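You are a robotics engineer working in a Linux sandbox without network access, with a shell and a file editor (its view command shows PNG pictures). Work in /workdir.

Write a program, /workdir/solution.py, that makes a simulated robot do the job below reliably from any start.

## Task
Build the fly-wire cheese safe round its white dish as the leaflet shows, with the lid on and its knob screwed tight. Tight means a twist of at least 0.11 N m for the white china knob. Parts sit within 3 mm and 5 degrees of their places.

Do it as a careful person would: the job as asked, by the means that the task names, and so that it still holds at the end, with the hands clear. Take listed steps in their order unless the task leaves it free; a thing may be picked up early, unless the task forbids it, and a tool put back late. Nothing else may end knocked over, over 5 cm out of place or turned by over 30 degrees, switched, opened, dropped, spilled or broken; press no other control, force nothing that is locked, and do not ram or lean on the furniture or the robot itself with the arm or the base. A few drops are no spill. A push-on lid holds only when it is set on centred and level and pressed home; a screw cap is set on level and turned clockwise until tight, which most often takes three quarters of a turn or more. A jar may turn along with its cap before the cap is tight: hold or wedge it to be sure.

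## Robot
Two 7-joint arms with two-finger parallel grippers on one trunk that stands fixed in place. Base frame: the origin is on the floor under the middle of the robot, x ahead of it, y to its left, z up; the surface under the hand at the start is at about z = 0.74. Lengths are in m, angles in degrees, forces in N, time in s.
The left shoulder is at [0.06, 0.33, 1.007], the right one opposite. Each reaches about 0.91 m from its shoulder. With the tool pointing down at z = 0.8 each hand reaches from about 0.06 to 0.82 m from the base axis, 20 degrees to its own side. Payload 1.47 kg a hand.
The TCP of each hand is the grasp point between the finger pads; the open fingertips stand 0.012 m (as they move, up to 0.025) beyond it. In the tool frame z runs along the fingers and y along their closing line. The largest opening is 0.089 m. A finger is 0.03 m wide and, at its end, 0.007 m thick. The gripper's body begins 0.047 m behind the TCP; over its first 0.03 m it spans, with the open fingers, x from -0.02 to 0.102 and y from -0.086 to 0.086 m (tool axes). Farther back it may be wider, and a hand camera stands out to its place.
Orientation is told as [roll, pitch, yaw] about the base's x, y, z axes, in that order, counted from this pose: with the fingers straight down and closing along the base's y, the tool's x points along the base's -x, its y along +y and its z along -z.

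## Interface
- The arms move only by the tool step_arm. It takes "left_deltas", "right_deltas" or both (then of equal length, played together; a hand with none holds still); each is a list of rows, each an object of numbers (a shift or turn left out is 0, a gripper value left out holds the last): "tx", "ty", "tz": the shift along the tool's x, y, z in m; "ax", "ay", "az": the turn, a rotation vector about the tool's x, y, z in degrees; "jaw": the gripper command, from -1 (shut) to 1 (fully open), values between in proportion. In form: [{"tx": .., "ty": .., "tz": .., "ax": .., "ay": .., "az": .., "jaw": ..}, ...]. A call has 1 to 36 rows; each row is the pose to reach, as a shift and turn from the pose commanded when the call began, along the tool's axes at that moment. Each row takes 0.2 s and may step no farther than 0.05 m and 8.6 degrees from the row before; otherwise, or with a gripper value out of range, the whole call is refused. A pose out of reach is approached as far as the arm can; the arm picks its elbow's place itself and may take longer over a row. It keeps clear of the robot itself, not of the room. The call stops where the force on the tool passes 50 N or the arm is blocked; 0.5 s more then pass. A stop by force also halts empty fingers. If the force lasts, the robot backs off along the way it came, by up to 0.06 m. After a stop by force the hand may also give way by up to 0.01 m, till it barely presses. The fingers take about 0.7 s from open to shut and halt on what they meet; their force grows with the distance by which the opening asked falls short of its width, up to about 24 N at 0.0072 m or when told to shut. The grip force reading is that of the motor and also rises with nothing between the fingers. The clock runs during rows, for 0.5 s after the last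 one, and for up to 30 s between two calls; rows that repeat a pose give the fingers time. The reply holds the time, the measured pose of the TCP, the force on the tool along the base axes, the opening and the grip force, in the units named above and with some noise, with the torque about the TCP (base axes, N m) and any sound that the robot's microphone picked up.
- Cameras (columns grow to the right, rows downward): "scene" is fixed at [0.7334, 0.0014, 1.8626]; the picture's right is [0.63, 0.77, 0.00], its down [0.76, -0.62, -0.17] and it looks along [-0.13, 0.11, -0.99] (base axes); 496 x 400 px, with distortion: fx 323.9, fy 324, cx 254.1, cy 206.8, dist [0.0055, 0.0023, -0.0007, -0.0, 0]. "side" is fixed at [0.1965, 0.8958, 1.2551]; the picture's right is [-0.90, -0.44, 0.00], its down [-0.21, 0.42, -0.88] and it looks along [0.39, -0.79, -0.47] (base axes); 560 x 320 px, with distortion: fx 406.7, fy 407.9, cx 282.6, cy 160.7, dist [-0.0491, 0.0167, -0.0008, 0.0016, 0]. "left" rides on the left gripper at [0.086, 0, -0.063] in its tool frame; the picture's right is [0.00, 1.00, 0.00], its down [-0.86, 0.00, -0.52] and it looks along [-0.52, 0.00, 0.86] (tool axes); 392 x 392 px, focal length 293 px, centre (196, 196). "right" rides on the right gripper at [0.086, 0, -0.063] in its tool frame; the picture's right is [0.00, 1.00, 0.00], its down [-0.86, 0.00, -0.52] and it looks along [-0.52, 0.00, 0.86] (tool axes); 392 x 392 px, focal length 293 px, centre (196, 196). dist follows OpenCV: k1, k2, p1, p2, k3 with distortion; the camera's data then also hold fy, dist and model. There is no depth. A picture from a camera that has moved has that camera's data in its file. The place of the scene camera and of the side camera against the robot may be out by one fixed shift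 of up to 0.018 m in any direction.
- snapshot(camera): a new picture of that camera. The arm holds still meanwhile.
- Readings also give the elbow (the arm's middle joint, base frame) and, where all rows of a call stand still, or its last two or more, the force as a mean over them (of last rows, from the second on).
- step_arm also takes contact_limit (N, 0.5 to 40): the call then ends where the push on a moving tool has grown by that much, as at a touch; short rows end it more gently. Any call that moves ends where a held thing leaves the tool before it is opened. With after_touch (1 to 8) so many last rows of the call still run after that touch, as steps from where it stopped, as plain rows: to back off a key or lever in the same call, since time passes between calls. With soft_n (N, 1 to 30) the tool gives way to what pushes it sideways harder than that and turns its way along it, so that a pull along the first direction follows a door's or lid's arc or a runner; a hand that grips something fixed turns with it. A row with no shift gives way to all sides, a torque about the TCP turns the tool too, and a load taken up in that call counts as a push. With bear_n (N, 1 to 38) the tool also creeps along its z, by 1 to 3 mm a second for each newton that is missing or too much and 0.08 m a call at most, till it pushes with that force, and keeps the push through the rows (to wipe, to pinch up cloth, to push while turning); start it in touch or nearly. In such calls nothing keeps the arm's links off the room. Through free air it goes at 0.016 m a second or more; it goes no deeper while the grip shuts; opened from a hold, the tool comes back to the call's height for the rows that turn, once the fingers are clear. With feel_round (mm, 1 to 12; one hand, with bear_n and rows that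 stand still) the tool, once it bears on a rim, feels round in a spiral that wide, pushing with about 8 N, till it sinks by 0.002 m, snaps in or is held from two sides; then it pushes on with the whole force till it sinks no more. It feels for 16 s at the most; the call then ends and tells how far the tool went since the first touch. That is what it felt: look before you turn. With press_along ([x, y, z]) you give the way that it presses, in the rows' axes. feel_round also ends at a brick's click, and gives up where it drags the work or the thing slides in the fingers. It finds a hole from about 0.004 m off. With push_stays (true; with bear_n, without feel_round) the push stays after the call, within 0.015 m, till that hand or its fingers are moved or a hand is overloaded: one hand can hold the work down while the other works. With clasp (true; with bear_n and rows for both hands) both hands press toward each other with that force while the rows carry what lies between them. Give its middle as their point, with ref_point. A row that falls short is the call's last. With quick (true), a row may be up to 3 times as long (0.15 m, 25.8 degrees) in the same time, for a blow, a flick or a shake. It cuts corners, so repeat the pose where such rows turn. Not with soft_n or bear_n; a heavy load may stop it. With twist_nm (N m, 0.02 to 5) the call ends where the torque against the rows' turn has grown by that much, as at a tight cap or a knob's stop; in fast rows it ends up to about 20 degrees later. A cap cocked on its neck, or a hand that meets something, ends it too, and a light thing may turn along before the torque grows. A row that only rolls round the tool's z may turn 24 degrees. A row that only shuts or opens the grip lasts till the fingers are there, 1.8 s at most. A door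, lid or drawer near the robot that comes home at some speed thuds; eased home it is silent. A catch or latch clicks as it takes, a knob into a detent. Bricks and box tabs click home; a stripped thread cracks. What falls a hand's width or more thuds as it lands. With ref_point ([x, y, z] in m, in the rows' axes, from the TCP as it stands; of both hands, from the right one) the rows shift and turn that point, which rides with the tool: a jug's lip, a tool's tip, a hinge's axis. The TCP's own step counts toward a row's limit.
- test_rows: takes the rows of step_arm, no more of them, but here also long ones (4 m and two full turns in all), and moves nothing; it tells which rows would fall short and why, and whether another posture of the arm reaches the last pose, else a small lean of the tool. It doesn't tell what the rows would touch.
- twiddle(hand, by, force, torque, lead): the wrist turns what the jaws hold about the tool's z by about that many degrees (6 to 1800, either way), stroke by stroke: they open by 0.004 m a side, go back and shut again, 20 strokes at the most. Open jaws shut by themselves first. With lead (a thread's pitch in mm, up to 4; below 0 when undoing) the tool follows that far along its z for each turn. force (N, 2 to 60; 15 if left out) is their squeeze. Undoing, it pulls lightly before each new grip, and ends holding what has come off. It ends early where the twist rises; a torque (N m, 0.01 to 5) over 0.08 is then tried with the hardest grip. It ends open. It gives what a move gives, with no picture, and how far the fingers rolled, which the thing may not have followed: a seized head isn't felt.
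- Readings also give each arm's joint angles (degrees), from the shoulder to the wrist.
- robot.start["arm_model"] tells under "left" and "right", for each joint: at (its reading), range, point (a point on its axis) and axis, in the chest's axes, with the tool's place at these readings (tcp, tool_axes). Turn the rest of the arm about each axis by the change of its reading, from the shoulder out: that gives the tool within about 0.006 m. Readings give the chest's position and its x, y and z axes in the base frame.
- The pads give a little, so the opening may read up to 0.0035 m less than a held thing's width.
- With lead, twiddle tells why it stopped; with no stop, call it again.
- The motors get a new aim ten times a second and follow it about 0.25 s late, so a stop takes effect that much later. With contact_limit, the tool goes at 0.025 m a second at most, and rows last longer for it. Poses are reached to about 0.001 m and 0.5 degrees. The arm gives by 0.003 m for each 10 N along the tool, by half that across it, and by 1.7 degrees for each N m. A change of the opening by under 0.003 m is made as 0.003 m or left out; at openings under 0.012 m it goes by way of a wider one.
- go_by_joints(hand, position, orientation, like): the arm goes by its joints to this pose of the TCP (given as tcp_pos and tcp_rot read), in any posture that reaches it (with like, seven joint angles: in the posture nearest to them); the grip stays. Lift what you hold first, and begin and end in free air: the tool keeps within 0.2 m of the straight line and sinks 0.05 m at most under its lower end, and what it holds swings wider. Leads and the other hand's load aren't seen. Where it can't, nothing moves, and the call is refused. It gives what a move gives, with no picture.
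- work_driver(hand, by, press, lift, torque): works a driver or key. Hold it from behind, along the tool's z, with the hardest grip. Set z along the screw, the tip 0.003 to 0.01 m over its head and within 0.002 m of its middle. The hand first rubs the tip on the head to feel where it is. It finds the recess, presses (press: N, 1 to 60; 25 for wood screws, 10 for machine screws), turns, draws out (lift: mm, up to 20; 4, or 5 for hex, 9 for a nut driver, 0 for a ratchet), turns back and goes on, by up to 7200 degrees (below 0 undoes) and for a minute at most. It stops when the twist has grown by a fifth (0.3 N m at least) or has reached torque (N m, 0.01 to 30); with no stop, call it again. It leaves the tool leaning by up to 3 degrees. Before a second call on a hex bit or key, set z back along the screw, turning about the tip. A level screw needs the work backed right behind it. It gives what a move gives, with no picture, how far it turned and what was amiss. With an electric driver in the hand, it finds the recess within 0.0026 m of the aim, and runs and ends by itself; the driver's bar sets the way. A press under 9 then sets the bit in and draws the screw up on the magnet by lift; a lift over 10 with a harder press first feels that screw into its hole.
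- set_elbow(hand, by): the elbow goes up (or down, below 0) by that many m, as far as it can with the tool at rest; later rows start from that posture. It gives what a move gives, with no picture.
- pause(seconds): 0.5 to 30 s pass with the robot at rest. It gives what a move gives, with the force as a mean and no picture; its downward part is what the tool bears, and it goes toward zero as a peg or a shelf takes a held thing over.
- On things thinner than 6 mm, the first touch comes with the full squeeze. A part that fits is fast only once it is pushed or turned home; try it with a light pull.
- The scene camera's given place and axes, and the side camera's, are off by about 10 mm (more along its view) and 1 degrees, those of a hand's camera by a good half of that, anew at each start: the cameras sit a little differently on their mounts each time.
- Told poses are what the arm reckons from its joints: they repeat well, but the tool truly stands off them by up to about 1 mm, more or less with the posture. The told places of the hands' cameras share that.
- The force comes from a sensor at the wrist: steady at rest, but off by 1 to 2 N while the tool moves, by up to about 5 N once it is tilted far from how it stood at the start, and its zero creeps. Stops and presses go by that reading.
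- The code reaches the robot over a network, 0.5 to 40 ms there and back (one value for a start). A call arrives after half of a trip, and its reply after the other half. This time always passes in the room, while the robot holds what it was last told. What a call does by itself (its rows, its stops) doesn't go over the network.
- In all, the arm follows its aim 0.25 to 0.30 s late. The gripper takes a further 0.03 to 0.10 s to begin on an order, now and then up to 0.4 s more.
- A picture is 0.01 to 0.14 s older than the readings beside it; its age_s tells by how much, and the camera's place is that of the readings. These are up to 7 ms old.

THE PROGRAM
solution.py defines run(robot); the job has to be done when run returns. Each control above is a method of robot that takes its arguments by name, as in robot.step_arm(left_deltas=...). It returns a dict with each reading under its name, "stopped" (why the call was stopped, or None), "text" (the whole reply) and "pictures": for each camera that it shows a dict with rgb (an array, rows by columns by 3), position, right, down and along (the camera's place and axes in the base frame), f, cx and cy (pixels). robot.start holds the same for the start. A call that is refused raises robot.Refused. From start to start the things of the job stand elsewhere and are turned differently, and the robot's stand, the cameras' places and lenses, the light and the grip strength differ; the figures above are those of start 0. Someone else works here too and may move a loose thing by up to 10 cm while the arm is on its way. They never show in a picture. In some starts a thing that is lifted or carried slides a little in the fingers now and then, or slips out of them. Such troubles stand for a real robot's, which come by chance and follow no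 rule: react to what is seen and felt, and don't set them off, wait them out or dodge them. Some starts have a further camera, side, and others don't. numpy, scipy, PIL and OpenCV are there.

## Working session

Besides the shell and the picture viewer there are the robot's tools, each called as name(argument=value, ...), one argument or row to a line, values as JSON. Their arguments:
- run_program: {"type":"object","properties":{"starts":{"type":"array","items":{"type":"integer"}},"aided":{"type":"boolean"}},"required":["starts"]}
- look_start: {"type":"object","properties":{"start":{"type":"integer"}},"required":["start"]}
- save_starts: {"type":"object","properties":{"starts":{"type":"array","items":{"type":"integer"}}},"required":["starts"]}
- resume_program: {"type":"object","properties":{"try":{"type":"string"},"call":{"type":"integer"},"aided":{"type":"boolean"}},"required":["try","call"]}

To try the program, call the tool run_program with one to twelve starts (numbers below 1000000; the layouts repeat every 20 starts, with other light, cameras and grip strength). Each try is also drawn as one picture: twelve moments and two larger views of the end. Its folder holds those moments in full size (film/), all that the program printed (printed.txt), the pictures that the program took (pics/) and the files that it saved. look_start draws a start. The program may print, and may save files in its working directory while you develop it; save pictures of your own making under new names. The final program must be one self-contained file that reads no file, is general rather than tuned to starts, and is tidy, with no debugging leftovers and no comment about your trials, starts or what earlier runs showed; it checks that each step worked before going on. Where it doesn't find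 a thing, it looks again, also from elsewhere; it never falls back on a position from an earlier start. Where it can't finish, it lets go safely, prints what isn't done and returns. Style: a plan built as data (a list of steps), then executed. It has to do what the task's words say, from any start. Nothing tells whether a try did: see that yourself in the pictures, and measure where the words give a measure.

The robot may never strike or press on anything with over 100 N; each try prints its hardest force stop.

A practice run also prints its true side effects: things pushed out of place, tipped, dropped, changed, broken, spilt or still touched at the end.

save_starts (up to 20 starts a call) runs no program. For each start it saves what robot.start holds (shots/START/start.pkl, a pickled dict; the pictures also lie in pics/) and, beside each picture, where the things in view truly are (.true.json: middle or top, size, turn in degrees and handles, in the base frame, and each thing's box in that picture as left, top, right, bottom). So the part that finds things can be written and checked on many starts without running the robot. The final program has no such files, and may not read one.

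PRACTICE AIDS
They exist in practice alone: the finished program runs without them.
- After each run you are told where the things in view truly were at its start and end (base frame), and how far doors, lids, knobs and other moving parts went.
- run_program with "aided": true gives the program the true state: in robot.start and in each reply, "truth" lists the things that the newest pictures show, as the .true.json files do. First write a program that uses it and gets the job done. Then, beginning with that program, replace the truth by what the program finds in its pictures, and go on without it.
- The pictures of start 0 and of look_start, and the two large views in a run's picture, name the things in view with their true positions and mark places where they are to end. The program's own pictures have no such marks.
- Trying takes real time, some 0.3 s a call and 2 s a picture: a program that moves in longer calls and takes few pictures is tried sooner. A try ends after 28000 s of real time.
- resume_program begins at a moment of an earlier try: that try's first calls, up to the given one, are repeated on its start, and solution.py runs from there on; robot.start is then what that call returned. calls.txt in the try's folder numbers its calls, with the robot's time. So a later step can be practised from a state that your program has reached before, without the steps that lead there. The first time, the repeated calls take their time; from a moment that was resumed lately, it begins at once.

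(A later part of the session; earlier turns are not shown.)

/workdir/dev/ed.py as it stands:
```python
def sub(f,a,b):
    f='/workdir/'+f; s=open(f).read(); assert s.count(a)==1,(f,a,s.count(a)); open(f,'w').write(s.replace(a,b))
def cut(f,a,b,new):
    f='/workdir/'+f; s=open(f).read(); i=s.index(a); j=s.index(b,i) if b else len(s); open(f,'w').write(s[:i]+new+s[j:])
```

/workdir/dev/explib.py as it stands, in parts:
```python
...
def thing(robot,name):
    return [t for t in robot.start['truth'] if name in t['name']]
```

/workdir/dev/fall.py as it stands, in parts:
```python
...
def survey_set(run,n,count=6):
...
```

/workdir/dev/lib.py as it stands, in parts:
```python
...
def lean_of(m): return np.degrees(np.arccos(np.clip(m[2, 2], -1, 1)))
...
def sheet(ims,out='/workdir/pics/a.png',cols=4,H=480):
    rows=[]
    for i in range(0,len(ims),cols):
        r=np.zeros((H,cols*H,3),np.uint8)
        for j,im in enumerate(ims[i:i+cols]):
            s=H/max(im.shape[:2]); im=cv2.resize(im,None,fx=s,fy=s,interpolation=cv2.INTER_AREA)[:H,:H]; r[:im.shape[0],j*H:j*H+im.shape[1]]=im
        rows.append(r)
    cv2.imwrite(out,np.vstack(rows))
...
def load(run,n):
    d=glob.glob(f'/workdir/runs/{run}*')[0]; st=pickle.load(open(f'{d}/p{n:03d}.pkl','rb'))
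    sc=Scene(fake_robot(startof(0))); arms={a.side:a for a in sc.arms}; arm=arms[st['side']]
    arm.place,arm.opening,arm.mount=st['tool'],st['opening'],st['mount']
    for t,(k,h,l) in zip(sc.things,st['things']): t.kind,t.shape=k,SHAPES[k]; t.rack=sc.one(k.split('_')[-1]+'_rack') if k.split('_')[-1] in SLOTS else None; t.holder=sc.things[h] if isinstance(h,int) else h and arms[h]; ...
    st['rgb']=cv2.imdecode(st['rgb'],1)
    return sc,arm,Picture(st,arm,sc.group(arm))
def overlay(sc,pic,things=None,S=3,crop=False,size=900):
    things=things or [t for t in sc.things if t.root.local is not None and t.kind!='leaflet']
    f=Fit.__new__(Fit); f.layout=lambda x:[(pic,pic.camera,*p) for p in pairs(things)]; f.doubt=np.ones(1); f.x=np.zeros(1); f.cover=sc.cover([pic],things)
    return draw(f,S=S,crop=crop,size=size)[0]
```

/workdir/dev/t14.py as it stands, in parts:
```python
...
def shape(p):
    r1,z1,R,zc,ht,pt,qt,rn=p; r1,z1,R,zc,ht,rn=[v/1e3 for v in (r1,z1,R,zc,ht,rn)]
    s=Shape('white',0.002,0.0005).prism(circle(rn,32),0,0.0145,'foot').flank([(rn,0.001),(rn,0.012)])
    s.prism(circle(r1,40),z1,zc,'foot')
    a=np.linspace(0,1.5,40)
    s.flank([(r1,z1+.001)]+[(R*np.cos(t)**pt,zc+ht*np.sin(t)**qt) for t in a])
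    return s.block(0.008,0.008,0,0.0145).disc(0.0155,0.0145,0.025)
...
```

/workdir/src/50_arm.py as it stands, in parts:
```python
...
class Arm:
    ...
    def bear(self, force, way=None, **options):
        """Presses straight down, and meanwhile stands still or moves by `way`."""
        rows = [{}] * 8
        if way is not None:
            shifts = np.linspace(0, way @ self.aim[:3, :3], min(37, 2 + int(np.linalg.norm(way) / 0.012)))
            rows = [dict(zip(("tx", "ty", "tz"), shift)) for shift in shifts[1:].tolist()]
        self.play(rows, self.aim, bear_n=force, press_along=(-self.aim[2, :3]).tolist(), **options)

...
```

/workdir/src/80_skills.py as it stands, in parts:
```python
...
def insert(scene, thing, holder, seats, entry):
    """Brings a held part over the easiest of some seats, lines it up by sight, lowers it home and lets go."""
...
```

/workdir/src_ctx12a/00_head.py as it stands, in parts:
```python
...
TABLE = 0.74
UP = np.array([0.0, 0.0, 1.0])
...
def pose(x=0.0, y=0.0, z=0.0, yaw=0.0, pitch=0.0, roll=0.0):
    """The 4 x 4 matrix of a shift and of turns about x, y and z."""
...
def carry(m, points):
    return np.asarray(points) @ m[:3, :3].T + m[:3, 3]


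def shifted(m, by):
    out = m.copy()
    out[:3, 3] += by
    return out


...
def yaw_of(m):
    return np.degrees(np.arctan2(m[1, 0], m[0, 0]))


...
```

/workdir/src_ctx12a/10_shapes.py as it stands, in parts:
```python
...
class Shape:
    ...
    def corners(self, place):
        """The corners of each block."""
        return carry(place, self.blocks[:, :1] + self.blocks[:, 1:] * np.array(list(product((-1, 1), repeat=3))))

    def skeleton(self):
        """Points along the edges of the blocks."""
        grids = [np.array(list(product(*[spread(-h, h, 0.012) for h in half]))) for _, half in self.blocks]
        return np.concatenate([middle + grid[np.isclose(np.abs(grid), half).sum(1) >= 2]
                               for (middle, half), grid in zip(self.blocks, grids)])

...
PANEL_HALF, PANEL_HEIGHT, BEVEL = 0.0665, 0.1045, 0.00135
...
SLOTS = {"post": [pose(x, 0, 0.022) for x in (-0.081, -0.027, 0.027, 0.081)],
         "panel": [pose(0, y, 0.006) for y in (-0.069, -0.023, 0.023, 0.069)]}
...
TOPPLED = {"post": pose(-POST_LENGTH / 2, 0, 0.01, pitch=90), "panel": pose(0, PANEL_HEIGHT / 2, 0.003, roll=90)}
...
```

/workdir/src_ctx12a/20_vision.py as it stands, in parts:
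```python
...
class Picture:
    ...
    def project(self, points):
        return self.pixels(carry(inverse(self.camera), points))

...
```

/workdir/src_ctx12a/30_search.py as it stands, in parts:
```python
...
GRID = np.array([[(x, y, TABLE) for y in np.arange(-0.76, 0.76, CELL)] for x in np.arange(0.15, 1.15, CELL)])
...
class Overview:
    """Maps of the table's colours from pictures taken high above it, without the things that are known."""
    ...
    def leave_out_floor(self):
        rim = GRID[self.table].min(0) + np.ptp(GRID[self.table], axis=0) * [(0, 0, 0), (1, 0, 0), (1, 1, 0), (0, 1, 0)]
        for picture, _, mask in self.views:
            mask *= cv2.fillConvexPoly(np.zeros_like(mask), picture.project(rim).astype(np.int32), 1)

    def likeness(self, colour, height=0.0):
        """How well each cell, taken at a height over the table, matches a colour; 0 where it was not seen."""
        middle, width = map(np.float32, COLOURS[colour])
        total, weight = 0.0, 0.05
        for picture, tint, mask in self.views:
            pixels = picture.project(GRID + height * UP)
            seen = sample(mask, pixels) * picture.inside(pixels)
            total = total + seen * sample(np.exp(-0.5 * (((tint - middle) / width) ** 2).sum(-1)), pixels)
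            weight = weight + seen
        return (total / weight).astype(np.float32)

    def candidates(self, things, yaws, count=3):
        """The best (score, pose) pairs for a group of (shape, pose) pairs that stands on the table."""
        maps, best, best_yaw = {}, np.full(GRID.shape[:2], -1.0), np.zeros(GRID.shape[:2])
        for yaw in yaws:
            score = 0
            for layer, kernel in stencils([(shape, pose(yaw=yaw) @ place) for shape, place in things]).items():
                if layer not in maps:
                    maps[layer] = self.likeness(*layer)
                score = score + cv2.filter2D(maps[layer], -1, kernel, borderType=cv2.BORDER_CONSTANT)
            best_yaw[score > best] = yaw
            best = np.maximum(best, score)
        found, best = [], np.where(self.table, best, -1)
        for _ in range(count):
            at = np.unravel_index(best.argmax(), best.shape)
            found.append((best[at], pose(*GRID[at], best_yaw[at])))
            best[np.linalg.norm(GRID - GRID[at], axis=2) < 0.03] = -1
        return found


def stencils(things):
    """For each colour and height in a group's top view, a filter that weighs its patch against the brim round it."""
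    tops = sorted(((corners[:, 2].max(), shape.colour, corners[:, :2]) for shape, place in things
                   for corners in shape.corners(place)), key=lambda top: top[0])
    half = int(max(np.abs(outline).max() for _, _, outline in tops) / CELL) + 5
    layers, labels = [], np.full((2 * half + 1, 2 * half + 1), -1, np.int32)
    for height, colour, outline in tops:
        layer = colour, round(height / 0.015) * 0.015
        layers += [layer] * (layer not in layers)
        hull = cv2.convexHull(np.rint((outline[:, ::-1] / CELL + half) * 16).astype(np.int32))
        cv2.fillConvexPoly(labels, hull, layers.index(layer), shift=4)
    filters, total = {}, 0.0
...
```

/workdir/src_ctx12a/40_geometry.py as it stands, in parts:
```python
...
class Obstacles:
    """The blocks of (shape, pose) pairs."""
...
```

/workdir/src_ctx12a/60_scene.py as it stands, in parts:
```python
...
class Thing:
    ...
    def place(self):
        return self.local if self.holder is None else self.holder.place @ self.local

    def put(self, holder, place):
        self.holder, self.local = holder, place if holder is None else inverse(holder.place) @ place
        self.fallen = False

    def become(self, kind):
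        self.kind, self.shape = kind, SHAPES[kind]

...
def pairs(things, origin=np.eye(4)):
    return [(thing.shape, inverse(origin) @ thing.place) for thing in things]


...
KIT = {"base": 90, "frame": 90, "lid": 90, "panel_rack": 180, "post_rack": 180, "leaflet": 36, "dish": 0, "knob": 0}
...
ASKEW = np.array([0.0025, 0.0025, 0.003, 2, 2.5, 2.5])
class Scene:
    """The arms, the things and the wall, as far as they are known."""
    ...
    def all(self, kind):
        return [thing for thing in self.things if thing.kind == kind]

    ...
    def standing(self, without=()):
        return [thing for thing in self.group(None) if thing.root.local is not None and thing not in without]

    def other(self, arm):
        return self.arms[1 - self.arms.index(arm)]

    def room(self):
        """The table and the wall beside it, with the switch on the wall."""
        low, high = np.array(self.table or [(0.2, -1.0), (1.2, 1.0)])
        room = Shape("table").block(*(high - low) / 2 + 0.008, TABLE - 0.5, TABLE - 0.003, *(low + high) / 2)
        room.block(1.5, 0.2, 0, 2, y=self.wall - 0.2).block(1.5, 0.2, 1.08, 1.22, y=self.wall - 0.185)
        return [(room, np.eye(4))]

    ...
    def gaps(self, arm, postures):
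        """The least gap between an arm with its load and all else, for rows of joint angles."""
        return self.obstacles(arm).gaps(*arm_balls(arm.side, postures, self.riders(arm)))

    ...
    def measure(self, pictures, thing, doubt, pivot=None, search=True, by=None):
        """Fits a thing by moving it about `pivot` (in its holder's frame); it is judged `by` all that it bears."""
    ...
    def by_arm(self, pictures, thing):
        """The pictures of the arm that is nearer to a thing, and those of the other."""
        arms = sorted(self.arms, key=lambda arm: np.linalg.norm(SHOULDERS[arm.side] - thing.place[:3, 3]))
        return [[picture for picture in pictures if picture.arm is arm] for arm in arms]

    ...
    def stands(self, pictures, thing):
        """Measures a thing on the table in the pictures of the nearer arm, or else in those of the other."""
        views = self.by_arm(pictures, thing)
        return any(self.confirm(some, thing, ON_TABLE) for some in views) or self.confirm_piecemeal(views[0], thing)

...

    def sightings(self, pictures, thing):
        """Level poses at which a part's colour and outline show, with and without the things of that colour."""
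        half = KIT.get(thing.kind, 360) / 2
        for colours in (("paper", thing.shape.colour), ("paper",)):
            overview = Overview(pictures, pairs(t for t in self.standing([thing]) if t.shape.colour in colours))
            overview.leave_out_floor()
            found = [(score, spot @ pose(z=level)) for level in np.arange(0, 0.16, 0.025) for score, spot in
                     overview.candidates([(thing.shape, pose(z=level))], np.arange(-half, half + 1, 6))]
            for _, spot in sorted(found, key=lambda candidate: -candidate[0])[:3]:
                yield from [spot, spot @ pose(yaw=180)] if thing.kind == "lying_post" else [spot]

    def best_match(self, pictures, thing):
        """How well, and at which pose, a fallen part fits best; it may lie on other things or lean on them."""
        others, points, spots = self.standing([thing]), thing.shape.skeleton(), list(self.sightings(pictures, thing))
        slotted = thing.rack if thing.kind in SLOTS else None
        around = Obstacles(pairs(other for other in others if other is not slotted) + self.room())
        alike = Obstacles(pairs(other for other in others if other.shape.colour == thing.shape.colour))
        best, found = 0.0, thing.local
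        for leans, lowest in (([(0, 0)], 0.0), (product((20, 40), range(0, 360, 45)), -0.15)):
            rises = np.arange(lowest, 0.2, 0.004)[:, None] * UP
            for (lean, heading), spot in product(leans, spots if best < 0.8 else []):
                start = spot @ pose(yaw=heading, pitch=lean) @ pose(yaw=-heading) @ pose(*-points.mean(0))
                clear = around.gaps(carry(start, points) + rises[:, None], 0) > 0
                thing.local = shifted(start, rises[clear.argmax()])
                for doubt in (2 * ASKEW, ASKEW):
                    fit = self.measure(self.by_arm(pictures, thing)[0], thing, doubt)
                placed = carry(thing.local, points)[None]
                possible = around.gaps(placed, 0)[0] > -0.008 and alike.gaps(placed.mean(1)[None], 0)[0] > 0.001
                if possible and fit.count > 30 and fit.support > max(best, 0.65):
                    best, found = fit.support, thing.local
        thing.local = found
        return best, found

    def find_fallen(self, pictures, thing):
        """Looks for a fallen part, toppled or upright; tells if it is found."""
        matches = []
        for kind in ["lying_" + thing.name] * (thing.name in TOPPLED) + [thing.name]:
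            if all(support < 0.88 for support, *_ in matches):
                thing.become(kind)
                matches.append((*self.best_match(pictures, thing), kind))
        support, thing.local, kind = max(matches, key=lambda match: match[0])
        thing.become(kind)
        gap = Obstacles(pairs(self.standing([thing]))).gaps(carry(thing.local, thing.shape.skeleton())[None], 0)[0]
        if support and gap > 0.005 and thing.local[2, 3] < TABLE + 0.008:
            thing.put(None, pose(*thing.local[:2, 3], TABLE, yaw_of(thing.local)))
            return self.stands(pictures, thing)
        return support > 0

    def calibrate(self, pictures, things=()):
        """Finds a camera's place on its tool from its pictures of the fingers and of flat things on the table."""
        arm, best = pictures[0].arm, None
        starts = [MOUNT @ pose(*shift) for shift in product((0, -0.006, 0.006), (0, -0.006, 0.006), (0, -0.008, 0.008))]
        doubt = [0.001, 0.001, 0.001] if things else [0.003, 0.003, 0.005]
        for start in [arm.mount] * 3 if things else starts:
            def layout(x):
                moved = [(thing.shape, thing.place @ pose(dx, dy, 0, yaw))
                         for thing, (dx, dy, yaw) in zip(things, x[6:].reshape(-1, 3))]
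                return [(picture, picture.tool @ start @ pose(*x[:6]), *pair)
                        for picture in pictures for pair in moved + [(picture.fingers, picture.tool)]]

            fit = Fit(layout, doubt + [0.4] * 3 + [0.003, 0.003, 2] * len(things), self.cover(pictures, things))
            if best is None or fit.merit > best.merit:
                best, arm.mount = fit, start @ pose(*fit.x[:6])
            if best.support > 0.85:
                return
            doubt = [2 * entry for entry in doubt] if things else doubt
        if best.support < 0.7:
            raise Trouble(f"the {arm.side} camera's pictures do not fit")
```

```bash
cd /workdir; grep " p31 " runs/060_start117/log.txt; cat > /tmp/e.py <<'E'
import sys; sys.path.insert(0,'dev')
from ed import *
sub('src/50_arm.py',"/ 0.012)))","/ 0.007)))")
cut('src/60_scene.py',"    def sightings(","    def best_match",'''    def sightings(self, pictures, thing):
        """Poses, level or on end, at which a part's colour and outline show, with and without things of that colour."""
        half, levels = KIT.get(thing.kind, 360) / 2, np.arange(0, 0.16, 0.025)
        attitudes = [np.eye(4)] + [pose(z=PANEL_HALF, pitch=90)] * (thing.kind == "lying_panel")
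        for colours, attitude in product((("paper", thing.shape.colour), ("paper",)), attitudes):
            overview = Overview(pictures, pairs(t for t in self.standing([thing]) if t.shape.colour in colours))
            overview.leave_out_floor()
            found = [(score, spot @ pose(z=level) @ attitude) for level in levels for score, spot in
                     overview.candidates([(thing.shape, pose(z=level) @ attitude)], np.arange(-half, half + 1, 6))]
            for _, spot in sorted(found, key=lambda candidate: -candidate[0])[:3]:
                yield from [spot, spot @ pose(yaw=180)] if thing.kind == "lying_post" else [spot]

''')
E
python3 /tmp/e.py; cat dev/fall.py | head -30; cat dev/lp4.py
```

```text
1073    p31 lying_panel 0.95/96 [-0.3  1.1  0.5 -0.8 -0.3  0. ]
from lib import *
import os,re
def cases(runs=('033','034','035','036','037')):
    out=[]
    for r in runs:
        d=glob.glob(f'/workdir/runs/{r}*')[0]
        lines=open(d+'/log.txt').read().split('\n'); last=0
        for i,l in enumerate(lines):
            if 'DROPPED' in l:
                ns=[int(m.group(1)) for m in (re.search(r' p(\d+) ',x) for x in lines[:i]) if m]
                n=max(ns)+1
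                while pickle.load(open(f'{d}/p{n:03d}.pkl','rb'))['tool'][2,3]<1.1: n+=1
                out.append((r,l.split()[-1],n))
    return out
def survey_set(run,n,count=6):
    sc,arm,pic=load(run,n); pics=[]
    d=glob.glob(f'/workdir/runs/{run}*')[0]; arms={a.side:a for a in sc.arms}
    for k in range(n,n+count):
        st=pickle.load(open(f'{d}/p{k:03d}.pkl','rb')); a=arms[st['side']]
        if st['tool'][2,3]<1.1: break
        a.place,a.opening,a.mount=st['tool'],st['opening'],st['mount']; st['rgb']=cv2.imdecode(st['rgb'],1)
        pics.append(Picture(st,a,[]))
    return sc,pics
if __name__=='__main__':
    for r,k,n in cases():
        sc,pics=survey_set(r,n); print(r,k,n,len(pics),sc.one(k).holder, sc.one(k).local[:3,3])
from fall import *
def p6(m): return np.r_[(m[:3, 3]-TABLE*UP) * 1e3, yaw_of(m), lean_of(m)].round(0)
_b=Scene.best_match
def bm(self,p,t):
    t0=time.time(); r=_b(self,p,t); print('    ',t.kind,round(r[0],2),p6(r[1]),round(time.time()-t0),'s'); return r
Scene.best_match=bm
ims=[]
for r,n in [('029',47),('029',55),('030',45),('030',53),('031',47),('031',55),('025_start84',37)]:
    sc,pics=survey_set(r,n); thing=[t for t in sc.all('panel') if t.holder is None][-1]; thing.fallen=True
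    sc.things=[t for t in sc.things if t is thing or not(t.holder is None and t.kind in SLOTS)]
    print(r,n,sc.find_fallen(pics,thing),thing.kind,thing.fallen,p6(thing.local))
    pic=min(sc.by_arm(pics,thing)[0],key=lambda p:np.linalg.norm(p.project(thing.place[:3,3])-196))
    im=overlay(sc,pic,[thing],S=4,size=2000); c=(pic.project(thing.place[:3,3])*4).astype(int); im=np.pad(im,((240,240),(240,240),(0,0)))
    ims.append(im[c[1]:c[1]+480,c[0]:c[0]+480])
sheet(ims,cols=4,H=330)
```

```bash
cd /workdir/dev; sed -e "s/for r,n in \[.*/for r,n in eval(sys.argv[1]):/" -e "s/thing=\[t for t in sc.all('panel') if t.holder is None\]\[-1\]; thing.fallen=True/thing=[t for t in sc.things if t.name=='panel' and t.holder is None][-1]; thing.fallen=True; sc.table=SC[int(glob.glob(f'..\/runs\/{r}*')[0].split('start')[1])%20]['table']/" -e "s/^ims=\[\]/ims=[]; SC=pickle.load(open('scenes.pkl','rb'))/" lp4.py > lp5.py; python3 lp5.py "[('055',36),('055',43),('056',38),('058',36),('058',49),('058',62),('058',75),('025_start84',37)]"
```

```text
     lying_panel 0.93 [734. 283.  89.  20.  69.] 68 s
055 36 True lying_panel True [734. 283.  89.  20.  69.]
     lying_panel 0.95 [738. 284.  82.  21.  69.] 70 s
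055 43 True lying_panel True [738. 284.  82.  21.  69.]
     lying_panel 0.72 [627.  34. 202.  -6.  99.] 73 s
     panel 0.97 [705. 191.  -5. -83.  10.] 5 s
056 38 True panel True [705. 191.  -5. -83.  10.]
     lying_panel 0.78 [ 594.  148.   90. -114.   93.] 75 s
     panel 0.78 [604. 143.  23. -60.   1.] 32 s
058 36 True lying_panel True [ 594.  148.   90. -114.   93.]
     lying_panel 0.9 [642. -25. 144.  -6. 103.] 69 s
058 49 True lying_panel True [642. -25. 144.  -6. 103.]
     lying_panel 0.81 [636. -33. 171.  -9. 103.] 66 s
     panel 0.84 [670. 202.   8. -58.   1.] 4 s
058 62 True panel True [670. 202.   8. -58.   1.]
     lying_panel 0.84 [632. -27. 190.  -5. 103.] 11 s
     panel 0.81 [725. 232.  22. -60.   6.] 29 s
058 75 True lying_panel True [632. -27. 190.  -5. 103.]
     lying_panel 0.81 [ 474.   24.   81. -176.   96.] 69 s
     panel 0.82 [482.  31.  14. -96.   1.] 5 s
025_start84 37 True panel True [482.  31.  14. -96.   1.]
```

View /workdir/pics/a.png

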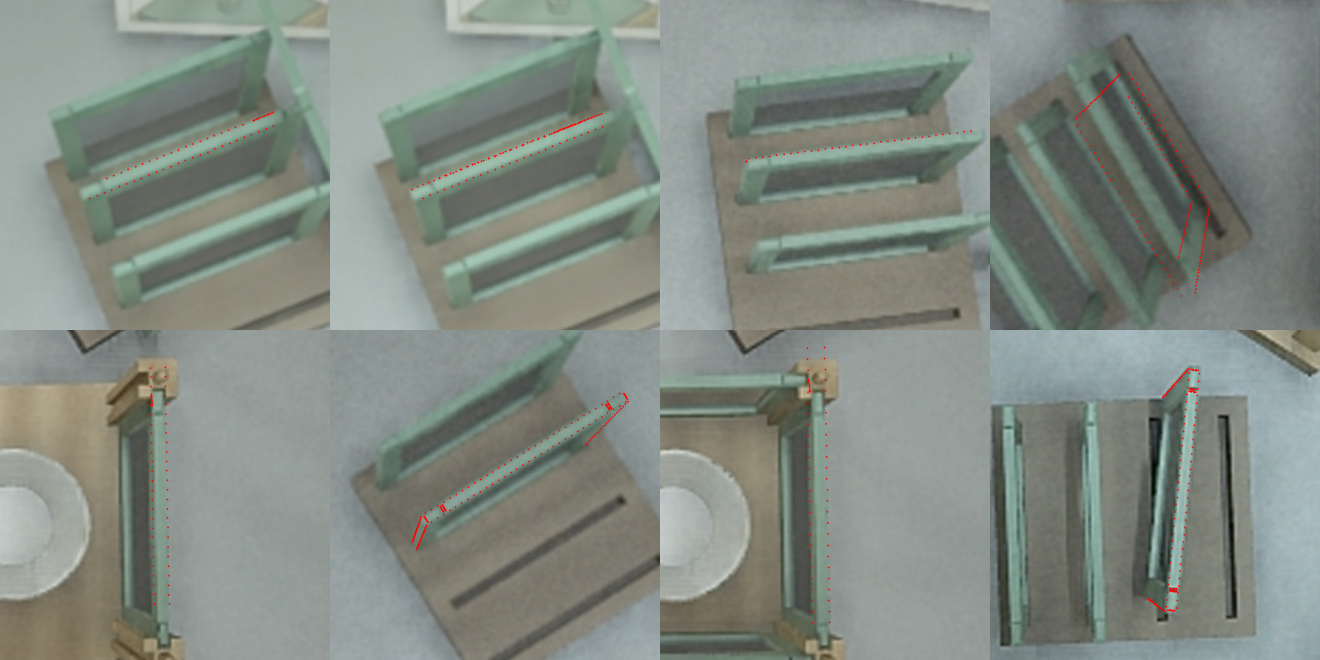

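```bash
cd /workdir; cat > /tmp/e.py <<'E'
import sys; sys.path.insert(0,'dev')
from ed import *
F='src/30_search.py'
sub(F,'''    def likeness(self, colour, height=0.0):
        """How well each cell, taken at a height over the table, matches a colour; 0 where it was not seen."""''','''    def likeness(self, colour, height=0.0, cells=GRID):
        """How well each cell, raised by a height, matches a colour; 0 where it was not seen."""''')
sub(F,"picture.project(GRID + height * UP)","picture.project(cells + height * UP)")
cut('src/60_scene.py',"    def sightings(","    def calibrate",'''    def best_match(self, pictures, thing):
        """How well, and at which pose, a fallen part fits best; it may lie on other things or lean on them.

        A pose counts for more where it accounts for a patch of the part's colour that nothing else accounts for.
        """
        others, points, colour = self.standing([thing]), thing.shape.skeleton(), thing.shape.colour
        overviews = [Overview(pictures, pairs(other for other in others if other.shape.colour in colours))
                     for colours in (("paper", colour), ("paper",))]
        spots = [spot for overview in overviews for spot in overview.sightings(thing)]
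        slotted = thing.rack if thing.kind in SLOTS else None
        around = Obstacles(pairs(other for other in others if other is not slotted) + self.room())
        alike = Obstacles(pairs(other for other in others if other.shape.colour == colour))
        best, found = 0.0, thing.local
        for leans, lowest in (([(0, 0)], 0.0), (product((20, 40), range(0, 360, 45)), -0.15)):
            rises = np.arange(lowest, 0.2, 0.004)[:, None] * UP
            for (lean, heading), spot in product(leans, spots if best < 1.1 else []):
                start = spot @ pose(yaw=heading, pitch=lean) @ pose(yaw=-heading) @ pose(*-points.mean(0))
                clear = around.gaps(carry(start, points) + rises[:, None], 0) > 0
                thing.local = shifted(start, rises[clear.argmax()])
                for doubt in (2 * ASKEW, ASKEW):
                    fit = self.measure(self.by_arm(pictures, thing)[0], thing, doubt)
                placed = carry(thing.local, points)[None]
                middle = placed.mean(1)[None]
                possible = around.gaps(placed, 0)[0] > -0.008 and alike.gaps(middle, 0)[0] > 0.001
                fresh = overviews[0].likeness(colour, 0.0, 0.9 * placed + 0.1 * middle).mean()
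                score = fit.support + min(fresh, 0.3)
                if possible and fit.count > 30 and fit.support > 0.65: DBGM(fit.support, fresh, fit.count, thing)
                if possible and fit.count > 30 and fit.support > 0.65 and score > best:
                    best, found = score, thing.local
        thing.local = found
        return best, found

    def find_fallen(self, pictures, thing):
        """Looks for a fallen part, toppled or upright; tells if it is found."""
        matches = []
        for kind in ["lying_" + thing.name] * (thing.name in TOPPLED) + [thing.name]:
            if all(score < 1.18 for score, *_ in matches):
                thing.become(kind)
                matches.append((*self.best_match(pictures, thing), kind))
        score, thing.local, kind = max(matches, key=lambda match: match[0])
        thing.become(kind)
        gap = Obstacles(pairs(self.standing([thing]))).gaps(carry(thing.local, thing.shape.skeleton())[None], 0)[0]
        if score and gap > 0.005 and thing.local[2, 3] < TABLE + 0.008:
            thing.put(None, pose(*thing.local[:2, 3], TABLE, yaw_of(thing.local)))
            return self.stands(pictures, thing)
        return score > 0

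''')
sub(F,'''        return found


def stencils''','''        return found

    def sightings(self, thing):
        """Poses, level or on end and at any height, at which a part's colour and outline show best."""
        self.leave_out_floor()
        half, levels = KIT.get(thing.kind, 360) / 2, np.arange(0, 0.16, 0.025)
        for attitude in [np.eye(4)] + [pose(z=PANEL_HALF, pitch=90)] * (thing.kind == "lying_panel"):
            found = [(score, spot @ pose(z=level) @ attitude) for level in levels for score, spot in
                     self.candidates([(thing.shape, pose(z=level) @ attitude)], np.arange(-half, half + 1, 6))]
            for _, spot in sorted(found, key=lambda candidate: -candidate[0])[:3]:
                yield from [spot, spot @ pose(yaw=180)] if thing.kind == "lying_post" else [spot]


def stencils''')
E
python3 /tmp/e.py; cd dev; cat > lp6.py <<'E'
from fall import *
import lib
def p6(m): return np.r_[(m[:3, 3]-TABLE*UP) * 1e3, yaw_of(m), lean_of(m)].round(0)
_b=Scene.best_match; C=[]
lib.DBGM=lambda s,f,c,t: C.append((round(float(s),2),round(float(f),2),c,p6(t.local).astype(int).tolist()))
def bm(self,p,t):
    t0=time.time(); C.clear(); r=_b(self,p,t); o=f'     {t.kind} {r[0]:.2f} {time.time()-t0:.0f}s'
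    if C: o+=f' best {max(C,key=lambda c:c[0]+min(c[1],.3))} fresh {max(C,key=lambda c:c[1])} sup {max(C)}'
    OUT.append(o); return r
Scene.best_match=bm
SC=pickle.load(open('scenes.pkl','rb')); OUT=[]
def one(c):
    r,n,k=c; OUT.clear()
    sc,pics=survey_set(r,n); thing=[t for t in sc.things if t.name==k and t.holder is None][-1]; thing.fallen=True
    sc.table=SC[int(glob.glob(f'../runs/{r}*')[0].split('start')[1])%20]['table']
    sc.things=[t for t in sc.things if t is thing or not(t.holder is None and t.name in SLOTS)]
    print(r,n,sc.find_fallen(pics,thing),thing.kind,thing.fallen,p6(thing.local),*['\n'+o for o in OUT],flush=True)
    pic=min(sc.by_arm(pics,thing)[0],key=lambda p:np.linalg.norm(p.project(thing.place[:3,3])-196))
    im=overlay(sc,pic,[thing],S=4,size=2000); c=(pic.project(thing.shape.corners(thing.place).mean((0,1))).clip(0,392)*4).astype(int); im=np.pad(im,((240,240),(240,240),(0,0)))
    return im[c[1]:c[1]+480,c[0]:c[0]+480]
if __name__=='__main__':
    from multiprocessing import Pool
    cv2.setNumThreads(1); sheet(Pool(2).map(one,eval(sys.argv[1]),1),cols=5,H=260)
E
OMP_NUM_THREADS=1 python3 lp6.py "[(r,n,'panel') for r,n in [('055',36),('055',43),('056',38),('058',36),('058',49),('058',62),('058',75),('025_start84',37),('056',52),('057',46)]]"
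```

```text
055 43 True lying_panel True [ 734.  193.   97. -101.   71.] 
     lying_panel 0.96 81s best (0.66, 0.42, 452, [734, 193, 97, -101, 71]) fresh (0.66, 0.42, 452, [734, 193, 97, -101, 71]) sup (0.95, 0.0, 151, [738, 284, 82, 21, 69]) 
     panel 0.95 35s best (0.65, 0.4, 469, [758, 181, 47, -159, 19]) fresh (0.65, 0.4, 469, [758, 181, 47, -159, 19]) sup (0.73, 0.03, 399, [758, 279, 63, -69, 3])
055 36 True lying_panel True [741. 196.  98. -73.  71.] 
     lying_panel 1.06 81s best (0.76, 0.46, 442, [741, 196, 98, -73, 71]) fresh (0.76, 0.46, 442, [741, 196, 98, -73, 71]) sup (0.93, 0.0, 114, [734, 283, 89, 20, 69]) 
     panel 0.77 37s best (0.71, 0.06, 450, [686, 247, 51, -69, 22]) fresh (0.67, 0.09, 485, [689, 235, 73, -76, 26]) sup (0.75, 0.02, 351, [775, 285, 58, -69, 33])
056 38 True lying_panel True [627.  34. 202.  -6.  99.] 
     lying_panel 1.01 83s best (0.72, 0.29, 251, [627, 34, 202, -6, 99]) fresh (0.65, 0.36, 235, [624, 57, 191, 7, 103]) sup (0.72, 0.29, 251, [627, 34, 202, -6, 99]) 
     panel 0.99 37s best (0.69, 0.34, 580, [636, 42, 36, -86, 4]) fresh (0.66, 0.38, 487, [638, 13, 37, -89, 15]) sup (0.97, 0.0, 72, [705, 191, -5, -83, 10])
058 36 True lying_panel True [ 594.  148.   90. -114.   93.] 
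     lying_panel 1.08 86s best (0.78, 0.45, 382, [594, 148, 90, -114, 93]) fresh (0.73, 0.46, 474, [599, 139, 89, -147, 93]) sup (0.78, 0.45, 384, [594, 148, 90, -113, 93]) 
     panel 1.08 38s best (0.78, 0.49, 589, [604, 143, 23, -60, 1]) fresh (0.78, 0.49, 589, [604, 143, 23, -60, 1]) sup (0.78, 0.49, 589, [604, 143, 23, -60, 1])
058 49 True panel True [636. 145.  22. -69.   1.] 
     lying_panel 1.04 79s best (0.74, 0.44, 472, [635, 130, 86, 19, 87]) fresh (0.67, 0.5, 437, [627, 156, 91, 93, 89]) sup (0.9, 0.0, 178, [642, -25, 144, -6, 103]) 
     panel 1.10 5s best (0.8, 0.56, 667, [636, 145, 22, -69, 1]) fresh (0.79, 0.56, 670, [636, 145, 22, -69, 1]) sup (0.8, 0.56, 667, [636, 145, 22, -69, 1])
058 62 True panel True [670. 202.   8. -58.   1.] 
     lying_panel 0.81 78s best (0.81, 0.0, 199, [636, -33, 171, -9, 103]) fresh (0.76, 0.01, 270, [631, -61, 190, -16, 102]) sup (0.81, 0.0, 199, [636, -33, 171, -9, 103]) 
     panel 1.14 5s best (0.84, 0.49, 520, [670, 202, 9, -58, 1]) fresh (0.84, 0.49, 520, [670, 202, 9, -58, 1]) sup (0.84, 0.49, 520, [670, 202, 9, -58, 1])
025_start84 37 True panel True [482.  31.  14. -96.   1.] 
     lying_panel 1.11 72s best (0.81, 0.38, 248, [474, 24, 81, -176, 96]) fresh (0.81, 0.38, 248, [474, 24, 81, -176, 96]) sup (0.81, 0.38, 248, [474, 24, 81, -176, 96]) 
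     panel 1.12 5s best (0.82, 0.31, 389, [482, 31, 14, -96, 1]) fresh (0.82, 0.31, 389, [482, 31, 14, -96, 1]) sup (0.82, 0.31, 389, [482, 31, 14, -96, 1])
056 52 True lying_panel True [586. 175.  20. -83.   3.] 
     lying_panel 1.25 13s best (0.95, 0.5, 621, [586, 175, 20, -83, 3]) fresh (0.95, 0.5, 621, [586, 175, 20, -83, 3]) sup (0.95, 0.5, 621, [586, 175, 20, -83, 3])
057 46 True lying_panel True [714.   2.   2. -50.   2.] 
     lying_panel 1.28 12s best (0.98, 0.58, 614, [714, 2, 2, -50, 2]) fresh (0.98, 0.58, 614, [714, 2, 2, -50, 2]) sup (0.98, 0.58, 614, [714, 2, 2, -50, 2])
058 75 True panel True [725. 232.  22. -60.   6.] 
     lying_panel 0.97 80s best (0.71, 0.27, 456, [699, 231, 90, 15, 89]) fresh (0.71, 0.27, 456, [699, 231, 90, 15, 89]) sup (0.87, 0.0, 172, [642, -28, 145, -2, 103]) 
     panel 1.11 34s best (0.81, 0.6, 471, [725, 232, 22, -60, 6]) fresh (0.79, 0.6, 475, [725, 232, 22, -60, 6]) sup (0.81, 0.6, 471, [725, 232, 22, -60, 6])
```

View /workdir/pics/a.png

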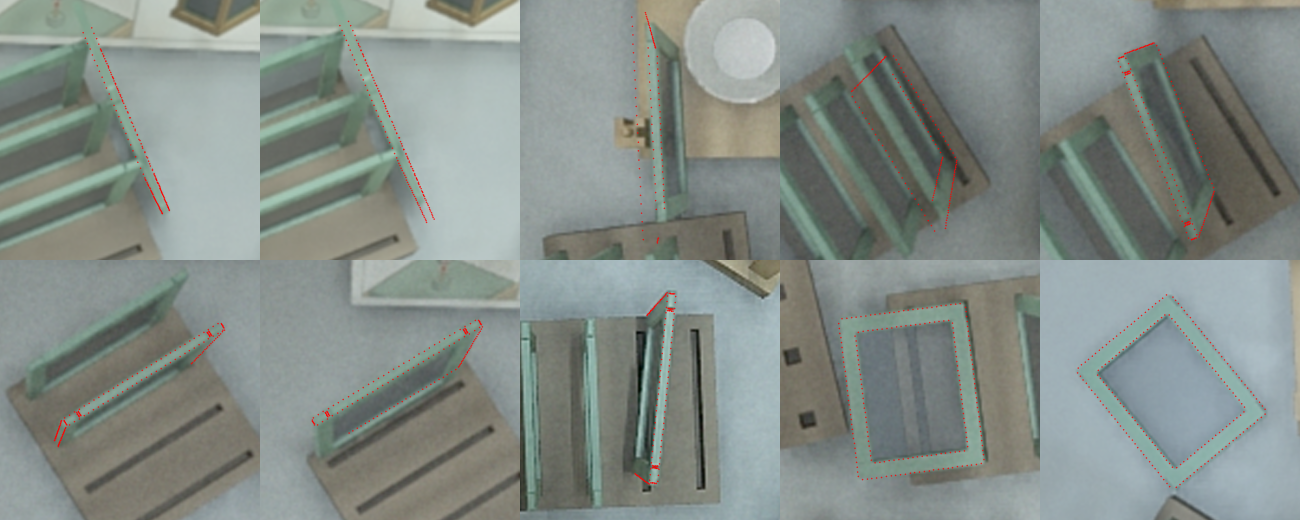

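```bash
cd /workdir; cat > /tmp/e.py <<'E'
import sys; sys.path.insert(0,'dev')
from ed import *
cut('src/30_search.py',"    def sightings(","\n\ndef stencils",'''    def sightings(self, thing):
        """Level poses, at any height over the table, at which a part's colour and outline show best."""
        self.leave_out_floor()
        half = KIT.get(thing.kind, 360) / 2
        found = [(score, spot @ pose(z=level)) for level in np.arange(0, 0.16, 0.025)
                 for score, spot in self.candidates([(thing.shape, pose(z=level))], np.arange(-half, half + 1, 6))]
        for _, spot in sorted(found, key=lambda candidate: -candidate[0])[:3]:
            yield from [spot, spot @ pose(yaw=180)] if thing.kind == "lying_post" else [spot]
''')
E
python3 /tmp/e.py; cd dev; python3 fall.py; sed -n 1,12p lp2.py | cut -c1-260; grep -l "DROPPED" ../runs/*/printed.txt
```

```text
033 dish 11 6 None [ 0.5863 -0.0416  0.74  ]
034 dish 9 6 None [0.5457 0.1473 0.74  ]
035 dish 11 6 None [0.6567 0.2417 0.74  ]
035 frame 70 6 None [ 0.6087 -0.1628  0.74  ]
036 dish 9 6 None [ 0.4411 -0.1417  0.74  ]
037 dish 13 6 None [0.6308 0.3444 0.74  ]
037 frame 70 6 None [ 0.5351 -0.3153  0.74  ]
037 lid 83 6 None [ 0.6766 -0.1551  0.74  ]
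037 knob 96 6 None [ 0.6468 -0.149   0.74  ]
from fall import *
def p6(m): return np.r_[(m[:3, 3]-TABLE*UP) * 1e3, yaw_of(m), lean_of(m)].round(0)
_b=Scene.best_match
def bm(self,p,t):
    t0=time.time(); r=_b(self,p,t); print('    ',t.kind,round(r[0],2),p6(r[1]),round(time.time()-t0),'s'); return r
Scene.best_match=bm
for r,n in [('029',22),('030',20),('032',21),('025_start103',22),('032',30)]:
    sc,pics=survey_set(r,n); thing=[t for t in sc.all('post') if t.holder is None][-1]; thing.fallen=True
    print(r,n,sc.find_fallen(pics,thing),thing.kind,thing.fallen,p6(thing.local))
../runs/029_start101/printed.txt
../runs/030_start106/printed.txt
../runs/031_start116/printed.txt
../runs/032_start104/printed.txt
../runs/033_start101/printed.txt
../runs/034_start102/printed.txt
../runs/035_start116/printed.txt
../runs/036_start104/printed.txt
../runs/037_start113/printed.txt
../runs/038_start101/printed.txt
../runs/039_start102/printed.txt
../runs/040_start116/printed.txt
../runs/041_start104/printed.txt
../runs/043_start102/printed.txt
../runs/044_start105/printed.txt
../runs/045_start106/printed.txt
../runs/046_start110/printed.txt
../runs/047_start115/printed.txt
../runs/053_start122/printed.txt
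../runs/055_start120/printed.txt
../runs/056_start121/printed.txt
../runs/057_start123/printed.txt
../runs/058_start126/printed.txt
```

```bash
cd /workdir/dev; OMP_NUM_THREADS=1 python3 lp6.py "[(r,n,k) for r,k,n in cases()+cases(('038','039','040','041','043','044','045','046','047'))][:30]+[(r,n,'post') for r,n in [('029',22),('030',20),('032',21),('025_start103',22),('032',30)]]" > /tmp/o.txt 2>&1; sed -e 's/ fresh (.*sup/ sup/' /tmp/o.txt | cut -c1-170
```

```text
034 9 True dish True [547. 189. 104.   0.   3.] 
     dish 1.25 3s best (0.95, 0.36, 164, [547, 189, 104, 0, 3]) sup (0.95, 0.36, 164, [547, 189, 104, 0, 3])
033 11 True dish True [615.  27.  21.  -0.   1.] 
     dish 1.22 3s best (0.92, 0.31, 191, [615, 27, 21, 0, 1]) sup (0.92, 0.31, 191, [615, 27, 21, 0, 1])
035 11 True dish True [648. 262.   4.  -0.   6.] 
     dish 1.19 3s best (0.89, 0.62, 176, [648, 262, 4, 0, 7]) sup (0.89, 0.62, 179, [648, 262, 4, 0, 6])
036 9 True dish True [ 458. -154.   23.   -0.    1.] 
     dish 1.30 3s best (1.0, 0.58, 156, [458, -154, 23, 0, 1]) sup (1.0, 0.58, 156, [458, -154, 23, 0, 1])
037 13 True dish False [619. 377.   0.   0.   0.] 
     dish 1.17 2s best (0.87, 0.62, 142, [619, 377, -1, 0, 1]) sup (0.87, 0.62, 142, [620, 377, 0, 0, 1])
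037 70 True frame False [ 544. -313.    0.    6.    0.] 
     frame 1.30 5s best (1.0, 0.56, 670, [544, -313, 1, 6, 0]) sup (1.0, 0.56, 670, [544, -313, 1, 6, 0])
037 83 True lid True [ 728. -207.   -2.   -6.    2.] 
     lid 1.17 4s best (0.87, 0.84, 416, [728, -207, -2, -6, 2]) sup (0.87, 0.84, 416, [728, -207, -2, -6, 2])
037 96 True knob False [ 665. -299.    0.    5.    0.] 
     knob 1.15 18s best (0.85, 0.62, 71, [664, -302, 3, 5, 33]) sup (0.85, 0.62, 71, [664, -302, 3, 5, 33])
035 70 True frame True [ 577. -212.   65.  -27.   38.] 
     frame 1.22 45s best (0.92, 0.3, 932, [577, -212, 66, -27, 38]) sup (0.92, 0.3, 932, [577, -212, 66, -27, 38])
039 9 True dish True [544. 167. 106.  -0.   7.] 
     dish 1.20 3s best (0.9, 0.33, 164, [544, 167, 106, 0, 7]) sup (0.9, 0.33, 164, [544, 167, 106, 0, 7])
039 66 True frame True [531. -26. 134. -12.   5.] 
     frame 1.28 4s best (0.98, 0.41, 429, [531, -26, 134, -12, 5]) sup (0.98, 0.41, 429, [531, -26, 134, -12, 5])
040 11 True dish False [646. 293.   0.  -0.   0.] 
     dish 1.20 3s best (0.9, 0.63, 187, [647, 293, -1, 0, 3]) sup (0.9, 0.63, 187, [647, 293, -1, 0, 3])
038 11 True dish True [659.  51.  21.   1.  48.] 
     dish 1.06 24s best (0.86, 0.2, 184, [659, 51, 21, 1, 48]) sup (0.86, 0.2, 184, [659, 51, 21, 1, 48])
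040 83 True lid True [636. -82. 144. -17.   2.] 
     lid 1.17 4s best (0.87, 0.71, 426, [636, -82, 144, -17, 2]) sup (0.87, 0.71, 426, [636, -82, 144, -17, 2])
041 9 True dish True [ 466. -154.   22.   -0.    1.] 
     dish 1.29 3s best (0.99, 0.58, 157, [466, -154, 22, 0, 1]) sup (0.99, 0.58, 157, [466, -154, 22, 0, 1])
040 70 True frame True [ 655. -193.   66.    7.   50.] 
     frame 1.28 45s best (0.98, 0.39, 828, [655, -193, 66, 7, 50]) sup (0.98, 0.39, 828, [655, -193, 66, 7, 50])
043 9 True dish True [538. 175. 107.  -0.  10.] 
     dish 1.22 3s best (0.93, 0.29, 167, [538, 175, 107, 0, 10]) sup (0.93, 0.29, 167, [538, 175, 107, 0, 10])
043 66 True frame True [496. -31. 135. -11.   4.] 
     frame 1.28 5s best (0.98, 0.4, 451, [496, -31, 135, -11, 4]) sup (0.98, 0.4, 451, [496, -31, 135, -11, 4])
041 66 False frame True [ 388. -221.    0.   50.    0.] 
     frame 0.00 44s
044 18 True dish True [613.  16.  16.  12.  35.] 
     dish 1.24 24s best (0.94, 0.67, 206, [613, 16, 16, 12, 35]) sup (0.94, 0.67, 206, [613, 16, 16, 12, 35])
044 73 True frame False [ 577. -331.    0.   -3.    0.] 
     frame 1.30 5s best (1.0, 0.57, 663, [577, -331, 0, -3, 0]) sup (1.0, 0.57, 663, [577, -331, 0, -3, 0])
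043 79 False lid True [577. -85.   0. -72.   0.] 
     lid 0.00 34s
044 86 True lid False [732. -98.   0.   8.   0.] 
     lid 1.20 4s best (0.9, 0.89, 466, [731, -98, -1, 8, 3]) sup (0.9, 0.89, 466, [731, -98, -1, 8, 3])
045 73 True frame True [ 566. -388.   10.   27.    6.] 
     frame 1.30 5s best (1.0, 0.47, 596, [566, -388, 10, 27, 6]) sup (1.0, 0.47, 596, [566, -388, 10, 27, 6])
045 93 True lid True [ 492. -211.   -3.   -7.    3.] 
     lid 1.24 4s best (0.94, 0.77, 483, [492, -211, -3, -7, 3]) sup (0.94, 0.77, 483, [492, -211, -3, -7, 3])
046 11 True dish False [664. 349.   0.   0.   0.] 
     dish 1.17 3s best (0.87, 0.65, 154, [664, 349, -2, 0, 0]) sup (0.87, 0.65, 157, [664, 349, -2, 0, 1])
046 67 True frame False [ 488. -330.    0.    4.    0.] 
     frame 1.30 5s best (1.0, 0.54, 671, [488, -330, 0, 4, 0]) sup (1.0, 0.54, 671, [488, -330, 0, 4, 0])
046 80 True lid True [ 606. -215.    5.    4.    5.] 
     lid 1.19 4s best (0.89, 0.73, 461, [606, -215, 5, 4, 5]) sup (0.89, 0.73, 461, [606, -215, 5, 4, 5])
045 9 False dish True [586.  51.   0. -73.   0.] 
     dish 0.00 25s
047 13 True dish True [737. 278. 107.  -0.  12.] 
     dish 1.27 2s best (0.97, 0.62, 119, [737, 278, 107, 0, 12]) sup (0.97, 0.62, 119, [737, 278, 107, 0, 12])
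030 20 True lying_post True [ 530.  117.    1. -104.    3.] 
     lying_post 1.25 11s best (0.95, 0.56, 376, [530, 117, 1, -104, 3]) sup (0.95, 0.56, 376, [530, 117, 1, -104, 3])
032 21 True lying_post True [290. 227.  17. 146.   3.] 
     lying_post 1.17 11s best (0.87, 0.4, 265, [290, 227, 17, 146, 3]) sup (0.87, 0.4, 265, [290, 227, 17, 146, 3]) 
     post 0.99 34s best (0.73, 0.26, 291, [320, 211, 25, -126, 22]) sup (0.73, 0.26, 291, [320, 211, 25, -126, 22])
029 22 True post True [ 637.   80.   15. -123.    0.] 
     lying_post 0.74 72s best (0.74, 0.0, 249, [511, -340, 85, -5, 3]) sup (0.74, 0.0, 249, [511, -340, 85, -5, 3]) 
     post 1.13 8s best (0.83, 0.34, 403, [637, 80, 15, -123, 0]) sup (0.83, 0.34, 403, [637, 80, 15, -123, 0])
032 30 True lying_post True [289. 227.  15. 146.   3.] 
     lying_post 1.17 11s best (0.87, 0.39, 257, [289, 227, 15, 146, 3]) sup (0.87, 0.39, 257, [289, 227, 15, 146, 3]) 
     post 0.92 33s best (0.69, 0.23, 215, [320, 207, 15, -126, 31]) sup (0.69, 0.23, 215, [320, 207, 15, -126, 31])
025_start103 22 False lying_post True [541. 301.   0. 102.   0.] 
     lying_post 0.00 73s 
     post 0.00 39s
```

```bash
cd /workdir; for r in 041_start104 043_start102 045_start106 025_start103; do echo == $r; grep -v "^->\|True$" runs/$r/printed.txt | cut -c1-130 | head -12; done; cd dev; python3 - <<'E'
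from fall import *
ims=[]
for r,n in [('043',79),('045',9),('025_start103',22)]:
    sc,pics=survey_set(r,n); ims+=[cv2.resize(p.rgb[:,:,::-1],None,fx=2,fy=2,interpolation=cv2.INTER_CUBIC) for p in (pics[1:2] if r!='043' else pics[4:5])]
sheet(ims,cols=3,H=520)
E
```

```text
== 041_start104
DROPPED dish at share 0.73, foot [0.441, -0.141, 0.162]
put the dish into the recess: the dish has slipped out of the fingers
DROPPED frame at share 0.88, foot [0.388, -0.222, 0.188]
set the top frame on the pegs: the frame has slipped out of the fingers
set the top frame on the pegs: not found: frame
set the top frame on the pegs: not found: frame
set the top frame on the pegs: not found: frame
Not done: set the top frame on the pegs; put the lid on; set the knob on its stud; screw the knob tight; take the hands clear
== 043_start102
DROPPED dish at share 0.52, foot [0.546, 0.147, 0.17]
put the dish into the recess: the dish has slipped out of the fingers
DROPPED frame at share 0.95, foot [0.504, -0.03, 0.187]
set the top frame on the pegs: the frame has slipped out of the fingers
DROPPED lid at share 0.79, foot [0.577, -0.085, 0.192]
put the lid on: the lid has slipped out of the fingers
put the lid on: not found: lid
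put the lid on: not found: lid
put the lid on: not found: lid
Not done: put the lid on; set the knob on its stud; screw the knob tight; take the hands clear
== 045_start106
DROPPED dish at share 0.65, foot [0.586, 0.051, 0.168]
put the dish into the recess: the dish has slipped out of the fingers
DROPPED frame at share 0.24, foot [0.586, -0.35, 0.116]
set the top frame on the pegs: the frame has slipped out of the fingers
put the lid on: the lid is not where it was
DROPPED lid at share 0.51, foot [0.515, -0.184, 0.206]
put the lid on: the lid has slipped out of the fingers
The cheese safe is built and its knob is tight.
== 025_start103
stand post 2 in the base: the post has slipped out of the fingers
stand post 2 in the base: not found: post
stand post 2 in the base: not found: post
stand post 2 in the base: not found: post
Not done: stand post 2 in the base; stand post 3 in the base; stand post 4 in the base; see that the panels are still within reach
```

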